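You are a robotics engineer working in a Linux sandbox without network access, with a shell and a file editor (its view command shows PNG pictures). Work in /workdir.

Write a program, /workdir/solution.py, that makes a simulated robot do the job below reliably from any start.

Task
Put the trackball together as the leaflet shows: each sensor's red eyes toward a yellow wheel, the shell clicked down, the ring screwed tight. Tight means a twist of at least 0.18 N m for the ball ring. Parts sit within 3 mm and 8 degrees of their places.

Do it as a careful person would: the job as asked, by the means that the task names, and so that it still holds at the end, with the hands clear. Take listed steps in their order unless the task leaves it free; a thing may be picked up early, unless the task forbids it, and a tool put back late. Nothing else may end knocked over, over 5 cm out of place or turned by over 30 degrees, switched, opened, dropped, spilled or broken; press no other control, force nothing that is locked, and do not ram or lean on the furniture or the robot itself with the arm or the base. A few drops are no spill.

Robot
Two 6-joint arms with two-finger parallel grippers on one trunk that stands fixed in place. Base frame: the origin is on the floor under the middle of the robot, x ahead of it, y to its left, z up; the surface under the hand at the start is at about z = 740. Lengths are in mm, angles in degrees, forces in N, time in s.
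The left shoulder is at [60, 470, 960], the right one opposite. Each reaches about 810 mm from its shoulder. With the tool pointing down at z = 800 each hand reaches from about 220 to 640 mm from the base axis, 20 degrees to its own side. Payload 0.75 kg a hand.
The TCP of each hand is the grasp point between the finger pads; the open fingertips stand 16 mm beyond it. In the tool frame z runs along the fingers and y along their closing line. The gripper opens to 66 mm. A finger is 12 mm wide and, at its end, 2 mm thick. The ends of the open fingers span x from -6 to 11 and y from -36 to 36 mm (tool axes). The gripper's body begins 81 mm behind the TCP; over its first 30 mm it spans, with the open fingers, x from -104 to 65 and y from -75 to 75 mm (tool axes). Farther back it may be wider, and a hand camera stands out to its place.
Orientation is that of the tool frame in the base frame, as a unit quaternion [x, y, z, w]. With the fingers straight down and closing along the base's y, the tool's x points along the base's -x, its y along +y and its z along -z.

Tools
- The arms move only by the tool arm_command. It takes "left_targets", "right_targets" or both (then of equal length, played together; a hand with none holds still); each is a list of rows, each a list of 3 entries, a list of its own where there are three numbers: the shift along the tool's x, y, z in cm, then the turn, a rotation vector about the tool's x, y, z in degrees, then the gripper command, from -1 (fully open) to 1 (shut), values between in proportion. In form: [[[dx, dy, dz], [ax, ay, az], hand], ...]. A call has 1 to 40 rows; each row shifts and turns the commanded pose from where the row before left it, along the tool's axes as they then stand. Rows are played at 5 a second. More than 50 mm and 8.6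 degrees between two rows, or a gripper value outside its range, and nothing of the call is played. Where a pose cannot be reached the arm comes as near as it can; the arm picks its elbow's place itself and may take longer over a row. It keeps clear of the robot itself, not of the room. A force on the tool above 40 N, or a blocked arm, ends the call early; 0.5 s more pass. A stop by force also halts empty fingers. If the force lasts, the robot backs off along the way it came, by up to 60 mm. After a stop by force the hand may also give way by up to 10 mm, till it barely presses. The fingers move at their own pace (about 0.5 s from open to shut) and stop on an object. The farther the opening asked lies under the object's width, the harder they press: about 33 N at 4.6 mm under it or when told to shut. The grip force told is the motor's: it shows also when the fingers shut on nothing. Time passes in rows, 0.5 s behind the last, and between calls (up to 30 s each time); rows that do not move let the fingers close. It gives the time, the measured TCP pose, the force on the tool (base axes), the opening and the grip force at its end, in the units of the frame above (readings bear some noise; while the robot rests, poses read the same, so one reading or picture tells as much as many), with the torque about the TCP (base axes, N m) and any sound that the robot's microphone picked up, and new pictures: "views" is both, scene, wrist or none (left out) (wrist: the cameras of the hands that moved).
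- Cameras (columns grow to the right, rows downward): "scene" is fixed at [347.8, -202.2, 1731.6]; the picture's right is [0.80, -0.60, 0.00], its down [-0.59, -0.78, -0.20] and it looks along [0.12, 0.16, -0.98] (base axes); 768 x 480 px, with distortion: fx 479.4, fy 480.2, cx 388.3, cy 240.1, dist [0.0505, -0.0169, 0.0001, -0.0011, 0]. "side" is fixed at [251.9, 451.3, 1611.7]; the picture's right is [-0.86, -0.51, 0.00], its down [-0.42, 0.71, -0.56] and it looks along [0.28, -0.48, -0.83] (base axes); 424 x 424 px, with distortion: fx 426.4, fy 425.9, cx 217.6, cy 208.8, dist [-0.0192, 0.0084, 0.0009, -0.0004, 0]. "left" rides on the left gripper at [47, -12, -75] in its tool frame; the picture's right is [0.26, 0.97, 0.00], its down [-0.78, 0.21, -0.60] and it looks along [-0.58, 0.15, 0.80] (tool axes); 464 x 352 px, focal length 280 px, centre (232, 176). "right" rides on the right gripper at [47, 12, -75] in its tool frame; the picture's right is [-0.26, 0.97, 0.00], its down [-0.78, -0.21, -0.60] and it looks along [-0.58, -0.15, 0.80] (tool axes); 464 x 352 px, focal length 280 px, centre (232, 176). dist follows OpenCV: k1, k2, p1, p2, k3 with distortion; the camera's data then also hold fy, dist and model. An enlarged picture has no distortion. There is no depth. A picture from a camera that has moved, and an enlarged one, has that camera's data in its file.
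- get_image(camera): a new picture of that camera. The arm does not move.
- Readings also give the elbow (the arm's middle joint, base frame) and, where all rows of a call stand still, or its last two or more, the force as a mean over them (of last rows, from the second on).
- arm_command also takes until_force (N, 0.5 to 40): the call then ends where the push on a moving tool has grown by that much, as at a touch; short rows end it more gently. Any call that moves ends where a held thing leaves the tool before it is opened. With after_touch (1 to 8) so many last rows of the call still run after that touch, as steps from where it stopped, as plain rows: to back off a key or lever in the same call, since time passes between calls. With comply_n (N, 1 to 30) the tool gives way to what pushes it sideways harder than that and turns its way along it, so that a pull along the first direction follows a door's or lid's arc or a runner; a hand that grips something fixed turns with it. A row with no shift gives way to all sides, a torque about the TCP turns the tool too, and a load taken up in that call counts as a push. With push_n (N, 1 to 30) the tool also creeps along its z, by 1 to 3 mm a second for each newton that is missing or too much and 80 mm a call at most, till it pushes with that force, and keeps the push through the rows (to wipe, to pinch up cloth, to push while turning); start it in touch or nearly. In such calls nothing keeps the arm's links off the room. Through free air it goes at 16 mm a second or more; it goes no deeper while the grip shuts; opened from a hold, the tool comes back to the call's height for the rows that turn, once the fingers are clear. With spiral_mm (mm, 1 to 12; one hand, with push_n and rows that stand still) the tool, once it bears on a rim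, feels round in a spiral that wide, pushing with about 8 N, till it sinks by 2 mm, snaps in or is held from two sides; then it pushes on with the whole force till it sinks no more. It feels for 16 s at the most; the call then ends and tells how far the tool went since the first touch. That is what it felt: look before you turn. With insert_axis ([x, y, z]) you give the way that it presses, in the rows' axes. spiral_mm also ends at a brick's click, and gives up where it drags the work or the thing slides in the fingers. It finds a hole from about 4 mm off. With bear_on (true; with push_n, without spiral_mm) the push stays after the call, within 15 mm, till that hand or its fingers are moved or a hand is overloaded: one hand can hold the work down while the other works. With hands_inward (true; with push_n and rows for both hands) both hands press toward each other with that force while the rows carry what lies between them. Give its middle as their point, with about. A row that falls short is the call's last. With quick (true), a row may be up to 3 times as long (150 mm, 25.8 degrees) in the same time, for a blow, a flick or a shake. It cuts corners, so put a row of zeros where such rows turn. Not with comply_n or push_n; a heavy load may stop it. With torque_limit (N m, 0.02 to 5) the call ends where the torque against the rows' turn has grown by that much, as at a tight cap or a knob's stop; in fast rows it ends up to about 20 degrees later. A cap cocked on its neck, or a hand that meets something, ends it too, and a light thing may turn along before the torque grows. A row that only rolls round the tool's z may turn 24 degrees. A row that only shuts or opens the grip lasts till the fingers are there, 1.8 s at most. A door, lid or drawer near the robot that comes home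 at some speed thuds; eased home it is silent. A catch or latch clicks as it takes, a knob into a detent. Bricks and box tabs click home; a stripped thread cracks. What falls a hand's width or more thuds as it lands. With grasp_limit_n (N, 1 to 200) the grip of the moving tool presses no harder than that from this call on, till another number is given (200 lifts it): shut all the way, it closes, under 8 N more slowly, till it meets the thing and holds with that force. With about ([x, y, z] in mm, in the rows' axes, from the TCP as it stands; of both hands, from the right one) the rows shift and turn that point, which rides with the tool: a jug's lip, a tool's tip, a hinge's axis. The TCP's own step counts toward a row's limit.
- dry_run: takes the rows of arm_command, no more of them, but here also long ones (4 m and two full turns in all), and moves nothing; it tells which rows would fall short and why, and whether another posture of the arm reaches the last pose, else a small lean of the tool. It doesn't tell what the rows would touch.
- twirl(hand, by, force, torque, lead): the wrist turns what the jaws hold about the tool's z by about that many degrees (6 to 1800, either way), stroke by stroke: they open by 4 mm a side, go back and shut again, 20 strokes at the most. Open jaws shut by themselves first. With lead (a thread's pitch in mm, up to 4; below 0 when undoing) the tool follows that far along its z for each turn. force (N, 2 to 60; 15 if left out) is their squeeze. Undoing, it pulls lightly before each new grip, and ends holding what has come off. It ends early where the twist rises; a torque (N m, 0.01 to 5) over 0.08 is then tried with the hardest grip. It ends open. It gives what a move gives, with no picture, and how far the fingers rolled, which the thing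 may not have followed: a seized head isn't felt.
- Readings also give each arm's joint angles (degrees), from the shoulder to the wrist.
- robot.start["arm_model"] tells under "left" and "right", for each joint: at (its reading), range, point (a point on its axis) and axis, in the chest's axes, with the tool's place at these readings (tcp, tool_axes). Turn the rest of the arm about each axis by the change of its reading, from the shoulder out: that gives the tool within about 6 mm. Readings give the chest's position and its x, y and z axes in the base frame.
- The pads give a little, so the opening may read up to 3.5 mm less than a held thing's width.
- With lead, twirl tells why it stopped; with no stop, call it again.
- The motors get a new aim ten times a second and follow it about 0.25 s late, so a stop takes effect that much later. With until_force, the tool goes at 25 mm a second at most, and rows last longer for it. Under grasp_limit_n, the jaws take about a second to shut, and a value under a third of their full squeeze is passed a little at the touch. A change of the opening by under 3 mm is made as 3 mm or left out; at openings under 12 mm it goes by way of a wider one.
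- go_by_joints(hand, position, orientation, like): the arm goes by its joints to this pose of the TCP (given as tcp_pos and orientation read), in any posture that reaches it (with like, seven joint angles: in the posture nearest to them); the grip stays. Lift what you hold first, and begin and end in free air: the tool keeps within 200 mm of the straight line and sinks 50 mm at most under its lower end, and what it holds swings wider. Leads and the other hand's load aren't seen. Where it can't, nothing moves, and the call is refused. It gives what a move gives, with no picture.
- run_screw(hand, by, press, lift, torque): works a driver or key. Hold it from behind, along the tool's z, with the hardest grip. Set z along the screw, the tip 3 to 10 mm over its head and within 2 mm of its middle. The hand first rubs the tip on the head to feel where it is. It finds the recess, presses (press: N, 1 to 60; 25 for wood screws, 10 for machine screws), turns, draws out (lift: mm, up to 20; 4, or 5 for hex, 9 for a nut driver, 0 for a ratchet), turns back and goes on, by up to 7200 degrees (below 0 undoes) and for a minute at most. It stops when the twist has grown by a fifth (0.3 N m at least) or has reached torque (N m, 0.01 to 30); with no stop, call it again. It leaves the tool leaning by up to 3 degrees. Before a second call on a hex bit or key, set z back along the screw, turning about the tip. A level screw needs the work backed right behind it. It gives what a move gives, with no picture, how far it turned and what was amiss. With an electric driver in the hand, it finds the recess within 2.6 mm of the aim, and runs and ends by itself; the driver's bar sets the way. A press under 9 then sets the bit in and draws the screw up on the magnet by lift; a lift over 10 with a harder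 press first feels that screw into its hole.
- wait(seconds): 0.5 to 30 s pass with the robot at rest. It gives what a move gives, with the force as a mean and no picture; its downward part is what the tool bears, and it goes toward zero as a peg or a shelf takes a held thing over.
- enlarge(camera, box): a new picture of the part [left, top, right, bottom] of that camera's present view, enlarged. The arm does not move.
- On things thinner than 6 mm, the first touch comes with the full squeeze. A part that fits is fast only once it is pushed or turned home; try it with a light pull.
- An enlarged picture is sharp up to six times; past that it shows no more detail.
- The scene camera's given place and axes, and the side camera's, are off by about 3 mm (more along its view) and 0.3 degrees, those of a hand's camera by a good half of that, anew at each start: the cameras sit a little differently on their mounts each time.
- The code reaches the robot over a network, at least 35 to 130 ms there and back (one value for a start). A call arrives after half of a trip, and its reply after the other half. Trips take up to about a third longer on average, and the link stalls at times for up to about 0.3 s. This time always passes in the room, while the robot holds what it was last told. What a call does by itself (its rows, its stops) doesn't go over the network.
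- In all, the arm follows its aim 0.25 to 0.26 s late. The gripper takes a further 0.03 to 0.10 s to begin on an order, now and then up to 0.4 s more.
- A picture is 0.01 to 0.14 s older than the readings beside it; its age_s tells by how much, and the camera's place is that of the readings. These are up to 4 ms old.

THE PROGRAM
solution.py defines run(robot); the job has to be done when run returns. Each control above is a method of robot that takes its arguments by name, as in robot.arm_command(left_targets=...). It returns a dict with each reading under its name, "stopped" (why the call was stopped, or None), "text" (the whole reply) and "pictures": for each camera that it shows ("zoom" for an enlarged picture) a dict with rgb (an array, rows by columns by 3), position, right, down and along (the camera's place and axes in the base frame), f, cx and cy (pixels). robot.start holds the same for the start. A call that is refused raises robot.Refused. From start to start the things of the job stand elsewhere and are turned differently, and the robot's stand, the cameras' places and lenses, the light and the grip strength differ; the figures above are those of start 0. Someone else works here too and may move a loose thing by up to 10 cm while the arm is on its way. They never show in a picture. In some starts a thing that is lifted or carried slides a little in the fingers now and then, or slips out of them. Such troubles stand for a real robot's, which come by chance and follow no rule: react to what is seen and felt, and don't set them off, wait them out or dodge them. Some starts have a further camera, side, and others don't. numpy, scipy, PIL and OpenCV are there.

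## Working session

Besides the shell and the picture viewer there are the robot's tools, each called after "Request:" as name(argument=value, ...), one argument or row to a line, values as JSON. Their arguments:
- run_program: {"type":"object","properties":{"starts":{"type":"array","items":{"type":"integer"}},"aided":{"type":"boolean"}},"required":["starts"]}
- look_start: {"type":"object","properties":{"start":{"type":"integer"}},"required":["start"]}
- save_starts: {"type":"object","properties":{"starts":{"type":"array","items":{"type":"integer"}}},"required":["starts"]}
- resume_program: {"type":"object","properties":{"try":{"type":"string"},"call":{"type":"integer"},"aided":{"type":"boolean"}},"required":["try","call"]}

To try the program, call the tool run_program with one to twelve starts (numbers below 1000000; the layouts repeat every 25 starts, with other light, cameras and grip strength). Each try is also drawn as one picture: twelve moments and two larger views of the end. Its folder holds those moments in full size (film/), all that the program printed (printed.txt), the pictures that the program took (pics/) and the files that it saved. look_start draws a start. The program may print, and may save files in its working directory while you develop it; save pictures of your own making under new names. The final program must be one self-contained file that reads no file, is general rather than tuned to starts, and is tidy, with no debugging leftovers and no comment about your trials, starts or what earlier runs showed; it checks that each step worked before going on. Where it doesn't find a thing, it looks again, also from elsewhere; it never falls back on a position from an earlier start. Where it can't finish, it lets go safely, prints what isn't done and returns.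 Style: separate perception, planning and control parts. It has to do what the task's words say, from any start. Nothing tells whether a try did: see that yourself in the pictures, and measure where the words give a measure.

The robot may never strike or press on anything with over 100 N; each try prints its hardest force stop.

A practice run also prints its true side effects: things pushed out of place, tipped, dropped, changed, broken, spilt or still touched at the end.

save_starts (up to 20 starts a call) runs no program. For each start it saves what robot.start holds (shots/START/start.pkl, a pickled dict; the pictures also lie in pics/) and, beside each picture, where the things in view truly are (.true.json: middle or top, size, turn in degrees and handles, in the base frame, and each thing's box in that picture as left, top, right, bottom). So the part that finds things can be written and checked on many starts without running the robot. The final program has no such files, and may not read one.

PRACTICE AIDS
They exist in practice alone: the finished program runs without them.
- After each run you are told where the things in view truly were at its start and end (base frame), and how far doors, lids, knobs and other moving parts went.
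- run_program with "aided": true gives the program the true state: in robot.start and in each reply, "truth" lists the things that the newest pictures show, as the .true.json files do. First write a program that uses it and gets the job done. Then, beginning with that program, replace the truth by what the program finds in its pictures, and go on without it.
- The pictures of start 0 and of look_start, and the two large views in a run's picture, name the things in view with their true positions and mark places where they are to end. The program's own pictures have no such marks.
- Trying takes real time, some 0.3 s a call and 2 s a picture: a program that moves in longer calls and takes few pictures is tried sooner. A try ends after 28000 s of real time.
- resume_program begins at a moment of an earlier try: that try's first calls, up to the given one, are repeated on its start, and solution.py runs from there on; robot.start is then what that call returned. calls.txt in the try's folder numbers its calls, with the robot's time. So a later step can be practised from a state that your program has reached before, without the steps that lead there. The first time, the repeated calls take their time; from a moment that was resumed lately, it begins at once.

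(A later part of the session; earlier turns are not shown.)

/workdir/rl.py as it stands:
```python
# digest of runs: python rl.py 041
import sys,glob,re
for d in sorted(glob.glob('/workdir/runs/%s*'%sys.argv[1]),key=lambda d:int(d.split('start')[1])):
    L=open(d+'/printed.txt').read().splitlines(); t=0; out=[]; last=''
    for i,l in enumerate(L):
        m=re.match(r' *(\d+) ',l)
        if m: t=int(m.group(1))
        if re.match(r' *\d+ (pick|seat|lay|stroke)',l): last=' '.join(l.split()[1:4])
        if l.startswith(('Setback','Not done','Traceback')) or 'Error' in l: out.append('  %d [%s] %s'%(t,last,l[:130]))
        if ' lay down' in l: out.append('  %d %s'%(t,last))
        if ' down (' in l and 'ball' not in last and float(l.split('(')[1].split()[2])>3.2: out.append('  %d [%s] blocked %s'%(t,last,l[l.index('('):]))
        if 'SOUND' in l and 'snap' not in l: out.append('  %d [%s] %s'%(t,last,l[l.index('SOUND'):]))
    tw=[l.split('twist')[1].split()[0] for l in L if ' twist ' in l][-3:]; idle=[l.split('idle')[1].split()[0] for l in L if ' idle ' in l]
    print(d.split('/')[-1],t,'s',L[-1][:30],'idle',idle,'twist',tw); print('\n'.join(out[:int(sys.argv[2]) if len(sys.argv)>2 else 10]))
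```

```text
1027       roll 9.0 j6 -42.3 twist 0.18 [-2.1 -5.1 11.9]
1028       roll 7.5 j6 -35.0 twist 0.17 [-1.5 -3.9 12.1]
1029       roll 7.9 j6 -26.8 twist 0.12 [-3.7 -7.3 10.7]
1030       roll 10.8 j6 -16.0 twist 0.16 [-3.9 -7.6 10.3]
1031       roll 8.9 j6 -7.0 twist 0.10 [-3.8 -8.4 10.4]
1032       roll 11.9 j6 4.4 twist 0.18 [ -5.5 -11.2  10.5]
1033       roll 7.9 j6 12.4 twist 0.13 [-2.7 -4.7  9.8]
1034       roll 10.3 j6 22.4 twist 0.14 [-2.2 -3.8 10.3]
1035       roll 9.8 j6 32.3 twist 0.18 [-4.5 -8.7  9.4]
1036       roll 7.9 j6 39.8 twist 0.12 [-2.2 -1.   9.8]
1037       roll 10.9 j6 50.4 twist 0.23 [-2.4 -2.5 10.8]
1037       roll 4.9 j6 55.1 twist 0.32 [-0.2 -1.1 10.3]
1038       roll 2.0 j6 57.2 twist 0.35 [-4.3 -8.7  8.1]
1043   see#118 shell r12 s0.99 l0.98 /1 n104 (-1.06 2.29 -0.11 | -0.4 -0.5 -0.3)
1043    base [296.5 29.2 740.1 | 0.1 -0.1 yaw -83.7] [-0.64  0.77 -1.8  -0.2   1.74  0.61]
1043   see#119 ring r4 s0.82 l0.86 /1 n204 (0.07 -1.05 -2.03 | 0.0 0.5 -0.2)
The trackball is assembled.

start 119: the program ran to its end; ended at 742 s after 477 calls; force stops 0; side effects: none; picture: runs/041_start119/film.png
truly, at the start (base frame, mm): trackball base middle [569.0, -24.0, 752.0], turned 103.0 degrees; encoder roller middle [453.0, 281.0, 748.0], turned -5.0 degrees; sensor board middle [573.0, 120.0, 762.0], turned -80.0 degrees; encoder roller middle [505.0, 143.0, 758.0], turned -161.0 degrees; sensor board middle [500.0, 107.0, 762.0], turned -80.0 degrees; idler roller middle [534.0, 56.0, 746.0], turned -27.0 degrees; tracker ball middle [566.0, -293.0, 769.0], turned 5.0 degrees; trackball shell middle [494.0, -179.0, 766.0], turned 76.0 degrees; ball ring middle [465.0, -348.0, 755.0], turned -138.0 degrees; shell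 holder middle [520.0, -250.0, 754.0], turned -90.0 degrees; roller holder middle [532.0, 166.0, 754.0], turned -80.0 degrees
truly, at the end (base frame, mm): trackball base middle [312.0, 36.0, 752.0], turned 98.0 degrees; encoder roller middle [279.0, 18.0, 760.0], turned 98.0 degrees; sensor board middle [339.0, 62.0, 760.0], turned -172.0 degrees; encoder roller middle [309.0, 58.0, 760.0], turned -172.0 degrees; sensor board middle [283.0, -11.0, 760.0], turned 98.0 degrees; idler roller middle [317.0, 21.0, 760.0], turned 53.0 degrees; tracker ball middle [299.0, 34.0, 771.0], turned 6.0 degrees; trackball shell middle [312.0, 36.0, 764.0], turned 98.0 degrees; ball ring middle [299.0, 34.0, 780.0], turned 52.0 degrees
-3.  -4.9  6.9]
 674       roll 11.0 j6 82.7 twist 0.15 [-1.7 -4.1  7.9]
 675       roll 9.7 j6 92.8 twist 0.07 [-2.  -6.1  7.5]
 676       roll 14.0 j6 106.6 twist 0.12 [3.5 8.6 8.8]
 677       roll 11.2 j6 117.8 twist 0.12 [0.3 1.1 7.3]
 678       roll 11.4 j6 129.5 twist 0.12 [3.9 5.7 8.9]
 679       roll 11.4 j6 140.8 twist 0.12 [3.6 7.  7.4]
 680       roll 11.4 j6 151.5 twist 0.16 [-0.2 -2.   6.4]
 686   see#86 shell r12 s0.99 l1.00 /4 n132 (-0.98 1.20 -0.44 | -0.0 -0.2 -0.0)
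 686    base [309.0 33.5 740.0 | 0.0 0.0 yaw 97.9] [ 1.56 -0.83  1.06 -2.03 -1.9   1.56]
 686   see#87 ring r4 s0.85 l0.87 /1 n202 (0.19 0.01 -1.27 | 0.0 -0.6 0.0)
 699    settled 3 (0.01 -0.66 0.76 | 0.2 0.1 0.2)
 700       sink (1.08 -1.08 -5.89 | 0.4 0.4 0.1) lag 2.6 [1.1 2.2 2.2]
 702       sink (0.22 -0.76 -1.40 | 0.3 0.4 0.1) lag 2.2 [-0.1 -1.7  2.5]
 703       sink (1.26 -0.94 -0.73 | 0.3 0.5 0.1) lag 2.9 [0.6 1.8 3.3]
 704       sink (1.05 -0.75 -0.13 | 0.4 0.5 0.1) lag 3.3 [1.4 3.3 3.3]
 705 stroke 1 idle 0.09 height 36.7 width 52.6
 708       roll 3.0 j6 -158.2 twist 0.09 [ 0.7  1.4 10. ]
 708       roll 6.0 j6 -152.3 twist 0.09 [-1.9 -3.4  8.6]
 709       roll 12.0 j6 -140.2 twist 0.11 [-1.5 -2.8  8.7]
 710       roll 12.7 j6 -127.5 twist 0.13 [ 0.5  0.3 11. ]
 711       roll 11.9 j6 -115.5 twist 0.15 [ 2.4  5.4 10.2]
 712       roll 10.9 j6 -104.7 twist 0.14 [1.5 4.4 8.6]
 713       roll 11.4 j6 -93.5 twist 0.17 [-1.9 -4.8  8.1]
 714       roll 9.8 j6 -83.4 twist 0.14 [-3.8 -5.3  8. ]
 715       roll 11.3 j6 -72.1 twist 0.12 [-2.8 -4.8  8.7]
 716       roll 12.1 j6 -60.2 twist 0.15 [1.4 3.4 9.1]
 717       roll 10.9 j6 -49.2 twist 0.11 [-3.1 -4.1  7.6]
 718       roll 12.7 j6 -36.6 twist 0.11 [-2.4 -3.4  6.1]
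 719       roll 12.6 j6 -24.1 twist 0.12 [-2.1 -4.   6.4]
 720       roll 12.3 j6 -11.9 twist 0.11 [-2.7 -4.2  7.4]
 721       roll 12.9 j6 1.1 twist 0.15 [-2.5 -3.9  7.7]
 722       roll 11.0 j6 12.2 twist 0.15 [-1.9 -3.5  7.5]
 723       roll 10.9 j6 22.9 twist 0.14 [1.4 2.2 6.9]
 724       roll 11.4 j6 34.5 twist 0.14 [3.2 4.8 8.9]
 725       roll 11.3 j6 45.8 twist 0.22 [4.3 8.3 9.8]
 726       roll 7.1 j6 52.5 twist 0.36 [-1.1 -0.2  8.3]
 727       roll 2.0 j6 54.5 twist 0.38 [1.7 3.6 7.2]
 733   see#88 shell r12 s0.93 l0.98 /1 n205 (1.18 -1.55 -0.09 | 0.2 0.3 -0.0)
 733    base [310.9 35.7 740.0 | -0.1 0.1 yaw 97.9] [ 1.56 -0.84  1.04 -2.07 -2.08  1.56]
 733   see#89 ring r4 s0.85 l0.85 /1 n208 (-0.04 0.62 -2.32 | 0.5 -0.2 0.7)
The trackball is assembled.

start 122: the program ran to its end; ended at 800 s after 467 calls; force stops 0; side effects: none; picture: runs/041_start122/film.png
truly, at the start (base frame, mm): trackball base middle [510.0, 41.0, 752.0], turned 119.0 degrees; encoder roller middle [515.0, 258.0, 763.0], turned -90.0 degrees; sensor board middle [502.0, 168.0, 762.0], turned -90.0 degrees; encoder roller middle [449.0, 280.0, 758.0], turned -78.0 degrees; sensor board middle [428.0, 168.0, 762.0], turned -90.0 degrees; idler roller middle [324.0, 292.0, 746.0], turned 93.0 degrees; tracker ball middle [475.0, -252.0, 769.0], turned -118.0 degrees; trackball shell middle [402.0, -130.0, 764.0], turned 166.0 degrees; ball ring middle [381.0, -289.0, 753.0], turned 116.0 degrees; roller holder middle [470.0, 220.0, 754.0], turned -90.0 degrees; shell holder middle [470.0, -200.0, 754.0], turned -90.0 degrees; trackball leaflet middle [725.0, 100.0, 873.0], turned -91.0 degrees
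truly, at the end (base frame, mm): trackball base middle [335.0, 37.0, 752.0], turned 118.0 degrees; encoder roller middle [310.0, 10.0, 760.0], turned 118.0 degrees; sensor board middle [324.0, -17.0, 760.0], turned 118.0 degrees; encoder roller middle [326.0, 58.0, 760.0], turned -152.0 degrees; sensor board middle [352.0, 71.0, 760.0], turned -152.0 degrees; idler roller middle [345.0, 25.0, 760.0], turned 73.0 degrees; tracker ball middle [324.0, 32.0, 771.0], turned -133.0 degrees; trackball shell middle [335.0, 37.0, 764.0], turned 117.0 degrees; ball ring middle [324.0, 32.0, 780.0], turned -48.0 degrees; roller holder middle [469.0, 220.0, 754.0], turned -90.0 degrees; shell holder middle [470.0, -200.0, 754.0], turned -90.0 degrees
10 [ -6.1 -12.7   9.5]
 731       roll 13.1 j6 49.0 twist 0.15 [ 1.8  1.6 10.6]
 732       roll 10.4 j6 59.3 twist 0.09 [ 1.8  2.2 10.4]
 733       roll 13.4 j6 73.0 twist 0.13 [ 1.2  1.6 11.3]
 734       roll 11.7 j6 84.5 twist 0.12 [-3.7 -6.3  6.6]
 735       roll 12.2 j6 96.7 twist 0.10 [ -6.4 -11.1   8.6]
 736       roll 12.9 j6 110.0 twist 0.07 [-1.  -2.2  8.8]
 737       roll 14.0 j6 123.4 twist 0.10 [-4.5 -9.5  7.1]
 738       roll 13.3 j6 136.9 twist 0.09 [-3.6 -6.9  7. ]
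 739       roll 13.7 j6 150.4 twist 0.10 [-0.9  0.1  7.5]
 744   see#83 shell r12 s0.92 l0.99 /1 n140 (0.22 1.21 0.04 | -0.3 0.0 0.1)
 744    base [333.6 37.4 740.0 | -0.0 -0.0 yaw 117.4] [-0.02 -1.43  1.58  2.62 -2.51  1.27]
 744   see#84 ring r4 s0.84 l0.90 /1 n200 (-0.02 -0.24 -1.55 | 0.2 -0.5 -1.9)
 756    settled 3 (0.23 0.54 -0.68 | -0.1 0.3 0.0)
 758       sink (0.50 0.74 -6.19 | -0.1 0.3 0.1) lag 1.5 [0.3 0.1 1.6]
 760       sink (1.04 0.77 -2.82 | -0.1 0.3 0.1) lag 2.1 [0.1 0.2 2.9]
 761       sink (0.21 0.83 0.75 | 0.0 0.3 0.2) lag 1.4 [0.1 1.5 2.1]
 762 stroke 1 idle 0.09 height 36.4 width 52.4
 765       roll 3.0 j6 -157.1 twist 0.11 [ 2.3  7.3 10.8]
 766       roll 6.0 j6 -151.1 twist 0.15 [ 1.8  3.9 11.3]
 767       roll 10.8 j6 -140.3 twist 0.16 [0.6 2.  9.4]
 768       roll 10.2 j6 -130.2 twist 0.11 [1.6 4.5 9.4]
 769       roll 12.8 j6 -117.5 twist 0.09 [0.5 0.6 9.7]
 770       roll 13.6 j6 -103.6 twist 0.10 [1.6 0.4 8.7]
 771       roll 13.2 j6 -90.4 twist 0.07 [-1.7 -2.4  7.7]
 772       roll 14.0 j6 -76.5 twist 0.06 [-2.6 -5.4  7.6]
 773       roll 14.0 j6 -62.6 twist 0.07 [-2.7 -4.4  6.5]
 774       roll 14.0 j6 -48.4 twist 0.11 [-2.5 -4.9  6.8]
 775       roll 13.0 j6 -35.3 twist 0.11 [-2.4 -3.1  6.8]
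 776       roll 12.9 j6 -22.6 twist 0.10 [4.1 8.1 8.3]
 777       roll 13.2 j6 -9.4 twist 0.09 [2.  4.1 6. ]
 778       roll 13.8 j6 4.1 twist 0.10 [-2.5 -4.7  7.3]
 779       roll 13.4 j6 17.7 twist 0.13 [-3.1 -4.6  4.6]
 780       roll 11.6 j6 29.4 twist 0.08 [-2.5 -6.8  5.9]
 781       roll 14.0 j6 43.2 twist 0.14 [ 4.9  6.9 10.8]
 782       roll 11.1 j6 54.2 twist 0.30 [1.1 0.6 6.8]
 783       roll 3.4 j6 57.7 twist 0.33 [-0.9 -4.5  6.4]
 784       roll 2.0 j6 59.4 twist 0.41 [1.5 0.5 6.1]
 789   see#85 shell r12 s0.97 l0.99 /3 n181 (-0.14 -1.61 -0.11 | 0.4 -0.0 0.1)
 789    base [336.1 38.5 740.0 | 0.0 0.1 yaw 117.6] [-0.02 -1.43  1.56  2.47 -2.67  1.27]
 789   see#86 ring r4 s0.78 l0.87 /1 n192 (0.22 0.39 -2.55 | 0.9 -0.5 -0.8)
The trackball is assembled.

start 126: the program ran to its end; ended at 1449 s after 885 calls; force stops 1, the hardest at 45 N; side effects: none; picture: runs/041_start126/film.png
truly, at the start (base frame, mm): trackball base middle [494.0, 50.0, 752.0], turned -100.0 degrees; encoder roller middle [515.0, 258.0, 763.0], turned -90.0 degrees; sensor board middle [502.0, 168.0, 762.0], turned -90.0 degrees; encoder roller middle [373.0, 187.0, 748.0], turned 88.0 degrees; sensor board middle [428.0, 168.0, 762.0], turned -90.0 degrees; idler roller middle [375.0, 277.0, 746.0], turned 96.0 degrees; tracker ball middle [534.0, -254.0, 769.0], turned -131.0 degrees; trackball shell middle [403.0, -99.0, 765.0], turned -80.0 degrees; ball ring middle [384.0, -208.0, 755.0], turned 18.0 degrees; shell holder middle [458.0, -160.0, 754.0], turned -80.0 degrees; roller holder middle [470.0, 220.0, 754.0], turned -90.0 degrees
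truly, at the end (base frame, mm): trackball base middle [283.0, 38.0, 752.0], turned -93.0 degrees; encoder roller middle [318.0, 49.0, 760.0], turned -93.0 degrees; sensor board middle [319.0, 79.0, 760.0], turned -94.0 degrees; encoder roller middle [281.0, 16.0, 760.0], turned -3.0 degrees; sensor board middle [251.0, 18.0, 760.0], turned -3.0 degrees; idler roller middle [280.0, 54.0, 760.0], turned 42.0 degrees; tracker ball middle [295.0, 38.0, 771.0], turned 57.0 degrees; trackball shell middle [283.0, 38.0, 764.0], turned -93.0 degrees; ball ring middle [384.0, -208.0, 755.0], turned 18.0 degrees; shell holder middle [458.0, -160.0, 754.0], turned -80.0 degrees; roller holder middle [473.0, 219.0, 754.0], turned -91.0 degrees
7 | -0.5 0.3 -0.1)
1369    base [288.7 32.6 740.0 | -0.1 -0.1 yaw -94.2] [-0.27  0.56 -1.25 -2.11  2.35 -4.11]
1369   see#282 ring r10 s0.00 l0.00 /1 n0 (0.00 0.00 0.00 | 0.0 0.0 0.0)
1369   see#283 ring r10 s0.00 l0.00 /1 n0 (0.00 0.00 0.00 | 0.0 0.0 0.0)
1369   see#284 ring r10 s0.00 l0.00 /1 n0 (0.00 0.00 0.00 | 0.0 0.0 0.0)
1369   see#285 ring r10 s0.00 l0.00 /1 n0 (0.00 0.00 0.00 | 0.0 0.0 0.0)
Setback: no ring is to be seen.
1380 survey scene leaflet(650 -73 740;-79) roller (481 222 739;-91) shell h(465 -158 741;-80) ball(298 45 761;-177) idler r(351 -13 743;-152) idler r(229 2 745;177)
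1380 survey side leaflet(227 14 740;-87) shell h(477 192 740;-91) idler r(553 314 745;-140)
1398   see#286 shell r30 s0.90 l0.91 /2 n245 (0.09 -0.31 -0.19 | 0.1 0.2 -0.1)
1398    base [288.0 31.5 740.0 | -0.0 0.0 yaw -94.2] [-0.29  0.59 -1.35 -2.09  2.66 -4.25]
1398   see#287 ring r4 s0.45 l0.00 /3 n92 (-4.68 1.12 -0.74 | 0.9 2.2 2.7)
1398   see#288 ring r12 s0.53 l0.00 /5 n97 (-0.57 -2.79 -1.34 | -26.5 3.3 112.9)
1410   see#289 shell r12 s0.92 l0.94 /3 n192 (-0.96 1.88 0.13 | -0.2 -0.4 0.4)
1410    base [290.6 33.5 740.1 | 0.1 -0.0 yaw -93.9] [-0.29  0.58 -1.33 -2.1   2.38 -4.25]
1410   see#290 ring r10 s0.00 l0.00 /1 n0 (0.00 0.00 0.00 | 0.0 0.0 0.0)
1410   see#291 ring r10 s0.00 l0.00 /1 n0 (0.00 0.00 0.00 | 0.0 0.0 0.0)
1410   see#292 ring r10 s0.00 l0.00 /1 n0 (0.00 0.00 0.00 | 0.0 0.0 0.0)
1410   see#293 ring r10 s0.51 l0.00 /5 n34 (-0.30 0.03 -6.40 | 4.8 -5.0 -4.2)
1422   see#294 shell r12 s0.90 l0.84 /1 n220 (-1.67 -0.73 -0.02 | 0.3 -0.2 -0.2)
1422    base [289.3 36.3 740.0 | 0.1 0.1 yaw -94.1] [-0.3   0.59 -1.33 -1.88  2.26 -4.26]
1422   see#295 ring r10 s0.00 l0.00 /1 n0 (0.00 0.00 0.00 | 0.0 0.0 0.0)
1422   see#296 ring r10 s0.00 l0.00 /1 n0 (0.00 0.00 0.00 | 0.0 0.0 0.0)
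1422   see#297 ring r10 s0.00 l0.00 /1 n0 (0.00 0.00 0.00 | 0.0 0.0 0.0)
1422   see#298 ring r10 s0.00 l0.00 /1 n0 (0.00 0.00 0.00 | 0.0 0.0 0.0)
1436   see#299 shell r12 s0.92 l0.95 /2 n266 (2.80 -0.42 0.05 | -0.2 0.3 -0.0)
1436    base [289.2 32.8 740.0 | -0.1 -0.1 yaw -94.1] [-0.3   0.59 -1.32 -2.03  2.32 -4.26]
1436   see#300 ring r10 s0.00 l0.00 /1 n0 (0.00 0.00 0.00 | 0.0 0.0 0.0)
1436   see#301 ring r10 s0.00 l0.00 /1 n0 (0.00 0.00 0.00 | 0.0 0.0 0.0)
1436   see#302 ring r10 s0.00 l0.00 /1 n0 (0.00 0.00 0.00 | 0.0 0.0 0.0)
1436   see#303 ring r10 s0.00 l0.00 /1 n0 (0.00 0.00 0.00 | 0.0 0.0 0.0)
Setback: no ring is to be seen.
Not done: the ring is not fitted; the ring is not tight.
```

```bash
cd /workdir && python rl.py 041
```

```text
041_start100 719 s The trackball is assembled. idle ['0.08', '0.10'] twist ['0.38', '0.38', '0.40']
  312 [seat sensor left] blocked (-0.53 1.55 5.86 | 0.5 0.3 -0.0)
041_start103 1319 s Not done: the sensor is not fi idle [] twist []
  25 [pick base left] Setback: the base is not where it was.
  503 [seat sensor left] Setback: the sensor cannot be seated as it is held.
  517 lay down sensor
  586 [pick sensor left] Setback: the grip on the sensor failed.
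  644 [seat sensor left] Setback: the left hand does not come to rest at its place.
  683 [seat sensor left] Setback: the left hand does not come to rest at its place.
  722 [seat sensor left] Setback: the left hand does not come to rest at its place.
  788 [seat sensor left] blocked (-0.53 -0.70 7.01 | -0.2 -0.2 0.2)
  814 [seat sensor left] blocked (-1.11 1.13 7.27 | 0.2 0.1 0.1)
  816 [seat sensor left] Setback: the left hand does not come to rest at its place.
041_start105 1130 s The trackball is assembled. idle ['0.11', '0.10'] twist ['0.24', '0.36', '0.44']
  36 [pick base left] Setback: the left arm was stopped in row 5 (left hand): the held thing left the tool; the commanded pose is now the measured one.
  259 lay down idler
  299 [lay down idler] Setback: there is no room to take the idler roller.
  505 [seat sensor left] blocked (-0.98 0.93 8.03 | 0.1 0.0 -0.1)
  517 [seat sensor left] blocked (-0.78 0.90 7.90 | -0.1 0.1 -0.2)
  539 [seat sensor left] blocked (-0.37 0.36 8.26 | 0.0 0.1 -0.1)
  548 [seat sensor left] blocked (-1.32 -0.54 8.32 | -0.2 0.2 -0.2)
  572 [seat sensor left] blocked (-0.28 1.83 8.07 | 0.1 0.0 -0.1)
  584 [seat sensor left] blocked (-0.45 -1.66 8.65 | -0.4 0.1 -0.1)
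  584 [seat sensor left] Setback: the sensor does not go into its seat.
041_start107 1010 s The trackball is assembled. idle ['0.08', '0.10'] twist ['0.38', '0.37', '0.43']
  217 [pick encoder roller] Setback: the grip on the encoder roller failed.
  284 lay down encoder
041_start108 921 s Not done: the sensor is not fi idle [] twist []
  425 [seat sensor left] blocked (0.65 0.67 10.82 | 0.4 -0.2 -0.0)
  426 [seat sensor left] Setback: the left hand does not come to rest at its place.
  493 [seat sensor left] blocked (0.84 1.47 13.12 | 0.2 -0.2 -0.0)
  513 [seat sensor left] blocked (-0.03 1.19 11.40 | 0.3 0.2 -0.1)
  515 [seat sensor left] Setback: the sensor cannot be seated as it is held.
  525 lay down sensor
  592 [pick sensor left] Setback: the grip on the sensor failed.
  625 [pick sensor left] Setback: the sensor is not where it was.
  654 [pick sensor left] Setback: the sensor is not where it was.
  684 [pick sensor left] Setback: the sensor is not where it was.
041_start111 1249 s The trackball is assembled. idle ['0.05', '0.07'] twist ['0.27', '0.32', '0.41']
  146 [pick encoder roller] Setback: the grip on the encoder roller failed.
  205 [pick encoder roller] Setback: the grip on the encoder roller failed.
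  257 [pick encoder roller] Setback: the grip on the encoder roller failed.
  316 [pick encoder roller] Setback: the grip on the encoder roller failed.
  374 [pick encoder roller] Setback: the grip on the encoder roller failed.
  416 [pick encoder roller] Setback: the encoder roller is not where it was.
  458 [pick encoder roller] Setback: the encoder roller is not where it was.
  512 [pick encoder roller] Setback: the grip on the encoder roller failed.
  578 [pick encoder roller] Setback: the grip on the encoder roller failed.
  644 lay down encoder
041_start113 828 s Not done: the sensor is not fi idle [] twist []
  55 [pick base right] Setback: the right arm was stopped in row 4 (right hand): the held thing left the tool; the commanded pose is now the measured one
  118 [pick base right] Setback: the right arm was stopped in row 5 (right hand): the held thing left the tool; the commanded pose is now the measured one
  316 [pick encoder roller] Setback: the grip on the encoder roller failed.
  375 lay down encoder
  465 [seat encoder roller] Setback: there is no room to take the idler roller.
  578 [seat sensor left] Setback: the base is not where it was.
  604 [seat sensor left] Setback: the base is not where it was.
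  629 [seat sensor left] Setback: the base is not where it was.
  654 [seat sensor left] Setback: the base is not where it was.
  679 [seat sensor left] Setback: the base is not where it was.
041_start117 880 s Not done: the idler roller is  idle [] twist []
  193 lay down encoder
  314 [seat encoder roller] Setback: the idler roller is not where it was.
  350 [seat encoder roller] Setback: the idler roller is not where it was.
  393 [seat encoder roller] Setback: the idler roller is not where it was.
  438 [seat encoder roller] Setback: the idler roller is not where it was.
  482 [seat encoder roller] Setback: the idler roller is not where it was.
  524 [seat encoder roller] Setback: the idler roller is not where it was.
  567 [seat encoder roller] Setback: the idler roller is not where it was.
  624 [pick idler roller] Setback: the idler roller is not where it was.
  669 [pick idler roller] Setback: the idler roller is not where it was.
041_start118 1043 s The trackball is assembled. idle ['0.08', '0.05'] twist ['0.23', '0.32', '0.35']
  67 [pick base left] Setback: the base is not where it was.
  158 [pick encoder roller] Setback: the encoder roller is not where it was.
  193 [pick encoder roller] Setback: the encoder roller is not where it was.
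  240 [pick encoder roller] Setback: the encoder roller is not where it was.
  288 [pick encoder roller] Setback: the encoder roller is not where it was.
  324 [pick encoder roller] Setback: the encoder roller is not where it was.
  361 [pick encoder roller] Setback: the encoder roller is not where it was.
  415 lay down encoder
  637 [pick sensor left] Setback: the grip on the sensor failed.
  794 [seat shell right] blocked (-0.61 0.08 4.29 | -0.1 0.2 -0.0)
041_start119 733 s The trackball is assembled. idle ['0.07', '0.09'] twist ['0.22', '0.36', '0.38']
  332 [pick sensor left] Setback: the sensor does not come free.
041_start122 789 s The trackball is assembled. idle ['0.08', '0.09'] twist ['0.30', '0.33', '0.41']
  49 [pick base left] Setback: the left arm was stopped in row 4 (left hand): the held thing left the tool; the commanded pose is now the measured one.
  104 [pick base left] Setback: the left arm was stopped in row 1 (left hand): the held thing left the tool; the commanded pose is now the measured one.
041_start126 1436 s Not done: the ring is not fitt idle [] twist []
  228 [pick idler roller] Setback: the left arm was stopped in row 1 (left hand): the force on the tool passed its limit at 45 N (the readings are from afte
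  361 [seat sensor left] blocked (-0.11 0.76 5.02 | 0.2 -0.1 0.2)
  370 [seat sensor left] blocked (2.53 1.39 7.21 | 0.3 -0.4 0.0)
  380 [seat sensor left] blocked (2.34 1.39 6.40 | 0.3 -0.3 -0.1)
  588 [seat ball right] Setback: the base is not where it was.
  712 [seat ball right] Setback: no ring is to be seen.
  778 [seat ball right] Setback: no ring is to be seen.
  842 [seat ball right] Setback: no ring is to be seen.
  908 [seat ball right] Setback: no ring is to be seen.
  974 [seat ball right] Setback: no ring is to be seen.
```

```bash
cd /workdir; wc -l src/*; ls runs | tail -20
```

```text
    9 src/00_head.py
    6 src/05_const.py
  163 src/10_geometry.py
   12 src/12_dev.py
  140 src/20_shapes.py
  233 src/30_edges.py
   78 src/34_survey.py
  113 src/35_detect.py
   87 src/36_handcam.py
   70 src/38_bench.py
   87 src/40_chain.py
   32 src/45_room.py
  160 src/50_grips.py
   77 src/52_lanes.py
  293 src/60_arm.py
  422 src/70_job.py
 1982 total
036_start20
037_start20
038_start2
039_start101
039_start104
039_start109
039_start110
040_start1
041_start100
041_start103
041_start105
041_start107
041_start108
041_start111
041_start113
041_start117
041_start118
041_start119
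041_start122
041_start126
```

```bash
cd /workdir; cat src/00_head* src/05_const* src/10_geometry* src/12_dev* src/20_shapes*
```

```text
"""Assemble the trackball: rollers, sensors, shell, ball and ring, in the leaflet's order."""
import collections
import itertools

import cv2
import numpy as np
from scipy import ndimage
from scipy.spatial import ConvexHull
from scipy.spatial.transform import Rotation
DARK_LEVEL = 12.0
EDGE_LEVEL = 0.02
STRICT, WIDE, KEEP, FAINT = 0.03, 4.0, 4, 0.15
SCATTER = np.r_[np.zeros((1, 6)), np.random.default_rng(0).normal(size=(127, 6))]
WIDTHS = (5, 4, 3, 2.5, 2, 1.5, 1.5)
REACHES = (18, 11, 6, 3)
# ----------------------------------------------------------------------------- geometry

X, Y, Z = np.eye(3)
DOWN = np.diag([-1.0, 1.0, -1.0])


def unit(v):
    v = np.asarray(v, float)
    return v / np.maximum(np.linalg.norm(v, axis=-1, keepdims=True), 1e-12)


def turn(vector):
    """Rotation matrix of a rotation vector in degrees."""
    return cv2.Rodrigues(np.radians(np.asarray(vector, float)))[0]


def turn_of(rotation):
    """Rotation vector, in degrees, of a rotation matrix."""
    return Rotation.from_matrix(rotation).as_rotvec(degrees=True)


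def turn_between(a, b):
    """The shortest rotation that takes direction a to direction b."""
    axis = np.cross(unit(a), unit(b))
    return turn(unit(axis) * np.degrees(np.arctan2(np.linalg.norm(axis), unit(a) @ unit(b))))


def pose(position=(0, 0, 0), rotation=None):
    frame = np.eye(4)
    frame[:3, 3] = position
    if rotation is not None:
        frame[:3, :3] = rotation
    return frame


def flat(x, y, z, yaw):
    return pose((x, y, z), turn(Z * yaw))


def inv(frame):
    return pose(-frame[:3, :3].T @ frame[:3, 3], frame[:3, :3].T)


def apply(frame, points):
    return np.asarray(points, float) @ frame[:3, :3].T + frame[:3, 3]


def shifted(frame, shift):
    return pose(frame[:3, 3] + shift, frame[:3, :3])


def blend(a, b, share):
    rotation = a[:3, :3] @ turn(turn_of(a[:3, :3].T @ b[:3, :3]) * share)
    return pose(a[:3, 3] + (b[:3, 3] - a[:3, 3]) * share, rotation)


def gap(a, b):
    """Distance and angle between two poses."""
    return np.linalg.norm(a[:3, 3] - b[:3, 3]), np.linalg.norm(turn_of(a[:3, :3].T @ b[:3, :3]))


def heading(vector):
    return np.degrees(np.arctan2(vector[1], vector[0]))


def angle(a, b):
    return np.degrees(np.arccos(np.clip(unit(a) @ unit(b), -1, 1)))


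def wrap(degrees):
    return (degrees + 180) % 360 - 180


def spots(xs, ys):
    return np.array(list(itertools.product(xs, ys)), float)


def grid(xs, ys, z, spacing):
    xs, ys = (np.linspace(a, b, int(abs(b - a) / spacing) + 2) for a, b in (xs, ys))
    return np.insert(spots(xs, ys), 2, z, axis=1)


class Solid:
    """A convex body of one colour; trace tells which of its edges can be relied on to show: "all", "outline" or None."""

    def __init__(self, corners, colour, trace="all"):
        self.corners = np.asarray(corners, float)
        self.colour = np.asarray(colour, float)
        self.trace = trace
        hull = ConvexHull(self.corners)
        self.planes = hull.equations[np.unique(np.round(hull.equations, 4) + 0.0, axis=0, return_index=True)[1]]
        ends, sides = [], []
        for i, (triangle, others) in enumerate(zip(hull.simplices, hull.neighbors)):
            for k, j in enumerate(others):
                if j > i and hull.equations[i, :3] @ hull.equations[j, :3] < 0.99999:
                    ends.append(self.corners[np.delete(triangle, k)])
                    sides.append(hull.equations[[i, j], :3])
        self.ends, self.sides = np.array(ends), np.array(sides)

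    def moved(self, frame):
        return Solid(apply(frame, self.corners), self.colour, self.trace)


def block(xs, ys, zs, colour, trace="all"):
    return Solid(list(itertools.product(xs, ys, zs)), colour, trace)


def prism(axis, span, outline, colour, trace="all"):
    """An outline, given in the other two coordinates, drawn out along an axis."""
    return Solid([np.insert(np.array(p, float), axis, s) for p in outline for s in span], colour, trace)


def circle(radius, count=32, start=0.0):
    a = np.radians(start) + np.arange(count) * 2 * np.pi / count
    return radius * np.stack([np.cos(a), np.sin(a)], 1)


def tube(inner, outer, zs, colour, count=32, trace="all"):
    a, b = circle(inner, count), circle(outer, count)
    return [prism(2, zs, [a[k - 1], a[k], b[k - 1], b[k]], colour, trace) for k in range(count)]


class Shape:
    """A rigid thing made of solids, with points sampled along its edges."""

    def __init__(self, solids, spacing=1.0):
        self.solids = solids
        self.colours = np.array([s.colour for s in solids])
        self.corners = np.concatenate([s.corners for s in solids])
        self.middles = np.array([(s.corners.max(0) + s.corners.min(0)) / 2 for s in solids])
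        self.radii = np.array([np.linalg.norm(s.corners - m, axis=1).max() for s, m in zip(solids, self.middles)])
        points, tangents, sides, smooth = [], [], [], []
        for solid in solids:
            for (a, b), side in zip(solid.ends, solid.sides) if solid.trace else ():
                count = max(1, int(np.linalg.norm(b - a) / spacing))
                points.append(a + np.outer((np.arange(count) + 0.5) / count, b - a))
                tangents.append(np.tile(unit(b - a), (count, 1)))
                sides.append(np.tile(side, (count, 1, 1)))
                smooth.append(np.full(count, solid.trace == "outline" or side[0] @ side[1] > 0.9))
        if points:
            self.points, self.tangents, self.sides, self.smooth = map(np.concatenate, (points, tangents, sides, smooth))

    def cast(self, eye, rays):
        """Distance, solid (or -1) and face normal that each unit ray from the eye meets first."""
        depth, which, normal = np.full(len(rays), np.inf), np.full(len(rays), -1), np.zeros((len(rays), 3))
        offsets = self.middles - eye
        miss = (offsets ** 2).sum(1) - (rays @ offsets.T) ** 2
        for k, solid in enumerate(self.solids):
            near = np.flatnonzero(miss[:, k] <= self.radii[k] ** 2)
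            if not len(near):
                continue
            slope = rays[near] @ solid.planes[:, :3].T
            slope[np.abs(slope) < 1e-9] = 1e-9
            along = -(solid.planes[:, :3] @ eye + solid.planes[:, 3]) / slope
            entries = np.where(slope < 0, along, -np.inf)
            face, enter = entries.argmax(1), entries.max(1)
            hit = (enter > 0) & (enter < np.where(slope > 0, along, np.inf).min(1)) & (enter < depth[near])
            depth[near[hit]], which[near[hit]], normal[near[hit]] = enter[hit], k, solid.planes[face[hit], :3]
        return depth, which, normal

    def clearance(self, points):
        """A lower bound of each point's distance from the shape; negative inside."""
        return np.min([(points @ s.planes[:, :3].T + s.planes[:, 3]).max(1) for s in self.solids], 0)
import pickle  #dev
CLOCK, NOTES = [0.0], [0]  #dev
np.set_printoptions(suppress=True, precision=2, linewidth=200)  #dev
def log(*words): print('%4d' % CLOCK[0], *words)  #dev
def fmt(F): return '[%.1f %.1f %.1f | %.1f %.1f yaw %.1f]' % (*F[:3, 3], *np.degrees(np.arcsin(F[2, :2])), heading(F[:3, 0]))  #dev
def rel(A, B): D = inv(A) @ B; return '(%.2f %.2f %.2f | %.1f %.1f %.1f)' % (*D[:3, 3], *turn_of(D[:3, :3]))  #dev
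def name_of(shape): return KINDS[shape][0] if shape in KINDS else 'fingers'  #dev
def note(view, shape, guesses, others, fit, radius, swing, text):  #dev
    NOTES[0] += 1  #dev
    log('  see#%d' % NOTES[0], name_of(shape), 'r%d' % radius, text, 'n%d' % fit.count, rel(guesses[0], fit.frame))  #dev
    rest = [(name_of(s), f, abs(s.corners[:, 1]).min() * 2 + 0.1) for s, f in others]  #dev
    pickle.dump((view.picture, view.frame, name_of(shape), guesses, rest, fit.frame, radius, swing), open('see_%03d.pkl' % NOTES[0], 'wb'))  #dev
# ----------------------------------------------------------------------------- the shapes of the things

INK, BLACK, RUBBER, GREY, STEEL = (25, 25, 27), (32, 32, 34), (55, 56, 60), (85, 88, 94), (150, 150, 150)
WHITE, CREAM, BUTTON, YELLOW = (222, 220, 210), (225, 215, 185), (130, 130, 132), (220, 165, 40)
GREEN, RED, BLUE, SKY, SLATE = (35, 115, 60), (190, 45, 42), (45, 75, 135), (120, 170, 205), (75, 110, 145)

TABLE = 740.0
TIP = pose((2.3, 0.0, 18.0))
SIDES = (-1, 1)


def finger(side, opening):
    inner = opening / 2
    wedge = [(x, side * (inner + y), z) for x, z in ((4.83, 0.0), (-4.83, -0.6)) for y in (-0.05, 1.85)]
    wedge += [(x, side * (inner + y), -80) for x, y in ((21.0, 7.6), (-34.3, 8.2), (20.6, 37.5), (-34.3, 37.5))]
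    knuckle = prism(1, (side * (inner + 7), side * (inner + 28)), circle(11.5, 12) + (13.75, -66.6), INK, None)
    return [Solid(wedge, INK), knuckle]


def fingers(opening):
    return Shape(finger(-1, opening) + finger(1, opening))


def cradles(spans, end, floor, axis, colour):
    """Two forks and two end walls for an axle along x."""
    seat, top, solids = axis - 3.1, axis + 3.5, []
    for span in spans:
        solids.append(block(span, (-6.35, 6.35), (floor, seat), colour))
        for s in SIDES:
            prong = [(s * 3.26, seat), (s * 6.35, seat), (s * 6.35, top), (s * 4.53, top), (s * 3.26, top - 2)]
            solids.append(prism(0, span, prong, colour))
    for s in SIDES:
        wall = [(s * end, floor), (s * (end + 2.1), floor), (s * (end + 2.1), top), (s * (end + 1.16), top), (s * end, top - 2.1)]
        solids.append(prism(1, (-6.35, 6.35), wall, colour))
    return solids


def encoder_cradles(floor, axis, colour):
    return cradles([(-16.1, -10.95), (20.95, 26.55)], 26.5, floor, axis, colour)


def idler_cradles(floor, axis, colour):
    return cradles([(-18.05, -12.45), (12.45, 18.05)], 18.0, floor, axis, colour)


def slot(inner, outer, zs, bevel, colour):
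    """A pocket for a board that stands across x; inner and outer are half sizes."""
    solids = []
    for s, axis in itertools.product(SIDES, (0, 1)):
        a, b, reach = s * inner[axis], s * outer[axis], outer[1 - axis]
        outline = [(a, zs[0]), (b, zs[0]), (b, zs[1]), (a + s * bevel, zs[1]), (a, zs[1] - bevel)]
        solids.append(prism(1 - axis, (-reach, reach), outline, colour))
    return solids


def placed(solids, frame):
    return [solid.moved(frame) for solid in solids]


# Places in the base's frame: its origin is on the table, the circuit board with the switches lies toward -y.
NECK = 12.5
ENCODER_SEATS = [flat(-13.1, 34.55, 20, 0), flat(21.93, -0.48, 20, 90)]
IDLER_SEAT = flat(-15.6, -2.98, 20, -45)
SENSOR_SEATS = [seat @ pose((-32.62, 0, 0)) for seat in ENCODER_SEATS]
SHELL_SEAT = pose((0, 0, 8))
BALL_SEAT = pose((0, NECK, 31))
RING_SEAT = pose((0, NECK, 38))
RING_TRAVEL = 3.0


def base_solids():
    plate = [(*corner, z) for inset, z in ((2.6, 0), (0, 2.6), (0, 6.75), (1.2, 7.95)) for corner in spots(SIDES, SIDES) * (55 - inset, 67.4 - inset)]
    solids = [Solid(plate, GREY, "outline")]
    for s in SIDES:
        solids.append(prism(1, (-63.1, 63.1), [(s * 49.55, 7.95), (s * 51.85, 7.95), (s * 49.55, 13.75)], GREY))
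        solids.append(prism(0, (-50.8, 50.8), [(s * 62.08, 7.95), (s * 64.15, 7.95), (s * 62.08, 13.75)], GREY))
        solids.append(block((s * 18.5, s * 31.45), (-53.35, -47.5), (9.6, 15.85), BLACK))
        solids.append(block((s * 23.4, s * 26.55), (-51.5, -49.35), (15.85, 17.2), RED))
    solids += [block((-42, 42), (-58.4, -42.45), (7.95, 9.6), GREEN), block((-9, 9), (-53.6, -47.25), (9.6, 12.6), BLACK)]
    for seat in ENCODER_SEATS:
        solids += placed(encoder_cradles(-12.05, 0, WHITE), seat)
    for seat in SENSOR_SEATS:
        solids += placed(slot((0.85, 12.15), (3.82, 15.12), (-12.05, -4.07), 1.11, BLACK), seat)
    return solids + placed(idler_cradles(-12.05, 0, WHITE), IDLER_SEAT)


def shell_solids():
    solids = placed(tube(19.7, 22.8, (24.4, 32.2), CREAM) + tube(21, 31, (25, 27.1), CREAM, 12, None), pose((0, NECK, 0)))
    for s in SIDES:
        solids.append(block((s * 5.35, s * 45), (-60.35, -39), (27.1, 30.05), BUTTON))
        solids += [block((s * 21, s * 55), (-67.5, 67.5), (25, 27.1), CREAM), block((-21, 21), (NECK + s * 21, s * 67.5), (25, 27.1), CREAM)]
        solids += [block((s * 52.5, s * 55), (-67.5, 67.5), (0, 25), CREAM), block((-52.5, 52.5), (s * 65, s * 67.5), (0, 25), CREAM)]
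    return solids


def holder_solids(half_width):
    return [block((-half_width, half_width), (-85, 85), (0, 10), SKY), block((-half_width, half_width), (81, 85), (10, 28), SKY)]


SENSOR_STANDS = [pose((50.5, 31.8, 22)), pose((50.5, -42.5, 22))]


def roller_holder_solids():
    solids = holder_solids(85) + placed(idler_cradles(10, 23, SLATE), pose((-38.6, -54.6, 0)))
    for y in (44.7, -2.4):
        solids += placed(encoder_cradles(10, 23, SLATE), pose((-38.6, y, 0)))
    for stand in SENSOR_STANDS:
        solids += placed(slot((1.7, 13.2), (4.1, 15.6), (-12, -4.9), 0.05, SLATE), stand)
    return solids


def rod(span, radius, bevel, colour):
    rings = [(span[0], radius - bevel), (span[0] + bevel, radius), (span[1] - bevel, radius), (span[1], radius - bevel)]
    return Solid([(x, *point) for x, size in rings for point in circle(size, 32)], colour, "outline")


BASE = Shape(base_solids(), 0.7)
ENCODER = Shape([rod((-26, 26), 3.04, 0.8, STEEL), rod((-9.4, 19), 6, 0.75, RUBBER), prism(0, (-22.52, -19.86), circle(10.02, 40), YELLOW)], 0.4)
IDLER = Shape([rod((-17.5, 17.5), 3, 0.8, STEEL), rod((-11.1, 11.1), 6.07, 0.8, STEEL)], 0.4)
SENSOR = Shape([block((-0.8, 0.8), (-12, 12), (-12, 12), GREEN), block((0.8, 4.3), (-5.95, 5.95), (4.8, 12), BLACK)], 0.4)
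SHELL = Shape(shell_solids(), 0.8)
BALL = Shape([Solid([(*p, 19.05 * np.sin(a)) for a in np.radians(np.arange(-84, 85, 12)) for p in circle(19.05 * np.cos(a), 30)], RED)], 1.0)
RING = Shape(tube(17.33, 26, (6, 10), BLUE, 48) + tube(23, 26.6, (0, 8.3), BLUE, 24, None), 0.5)
ROLLER_HOLDER = Shape(roller_holder_solids(), 1.0)
SHELL_HOLDER = Shape(holder_solids(110) + placed(tube(10.5, 14.5, (10, 16), SKY, 16), pose((72, 35, 0))), 1.5)
LEAFLET = Shape([prism(0, (-210, 210), [(0, 0), (0, 4), (186, 265), (193, 265), (193, 0)], WHITE)], 4.0)
DECK = Shape([block((-200, 170), (-650, 650), (0, 815), INK, None)])


class Thing:
    def __init__(self, shape, frame):
        self.shape, self.frame = shape, frame

    @property
    def body(self):
        return self.shape, self.frame

    @property
    def place(self):
        return self.frame[:3, 3]
```

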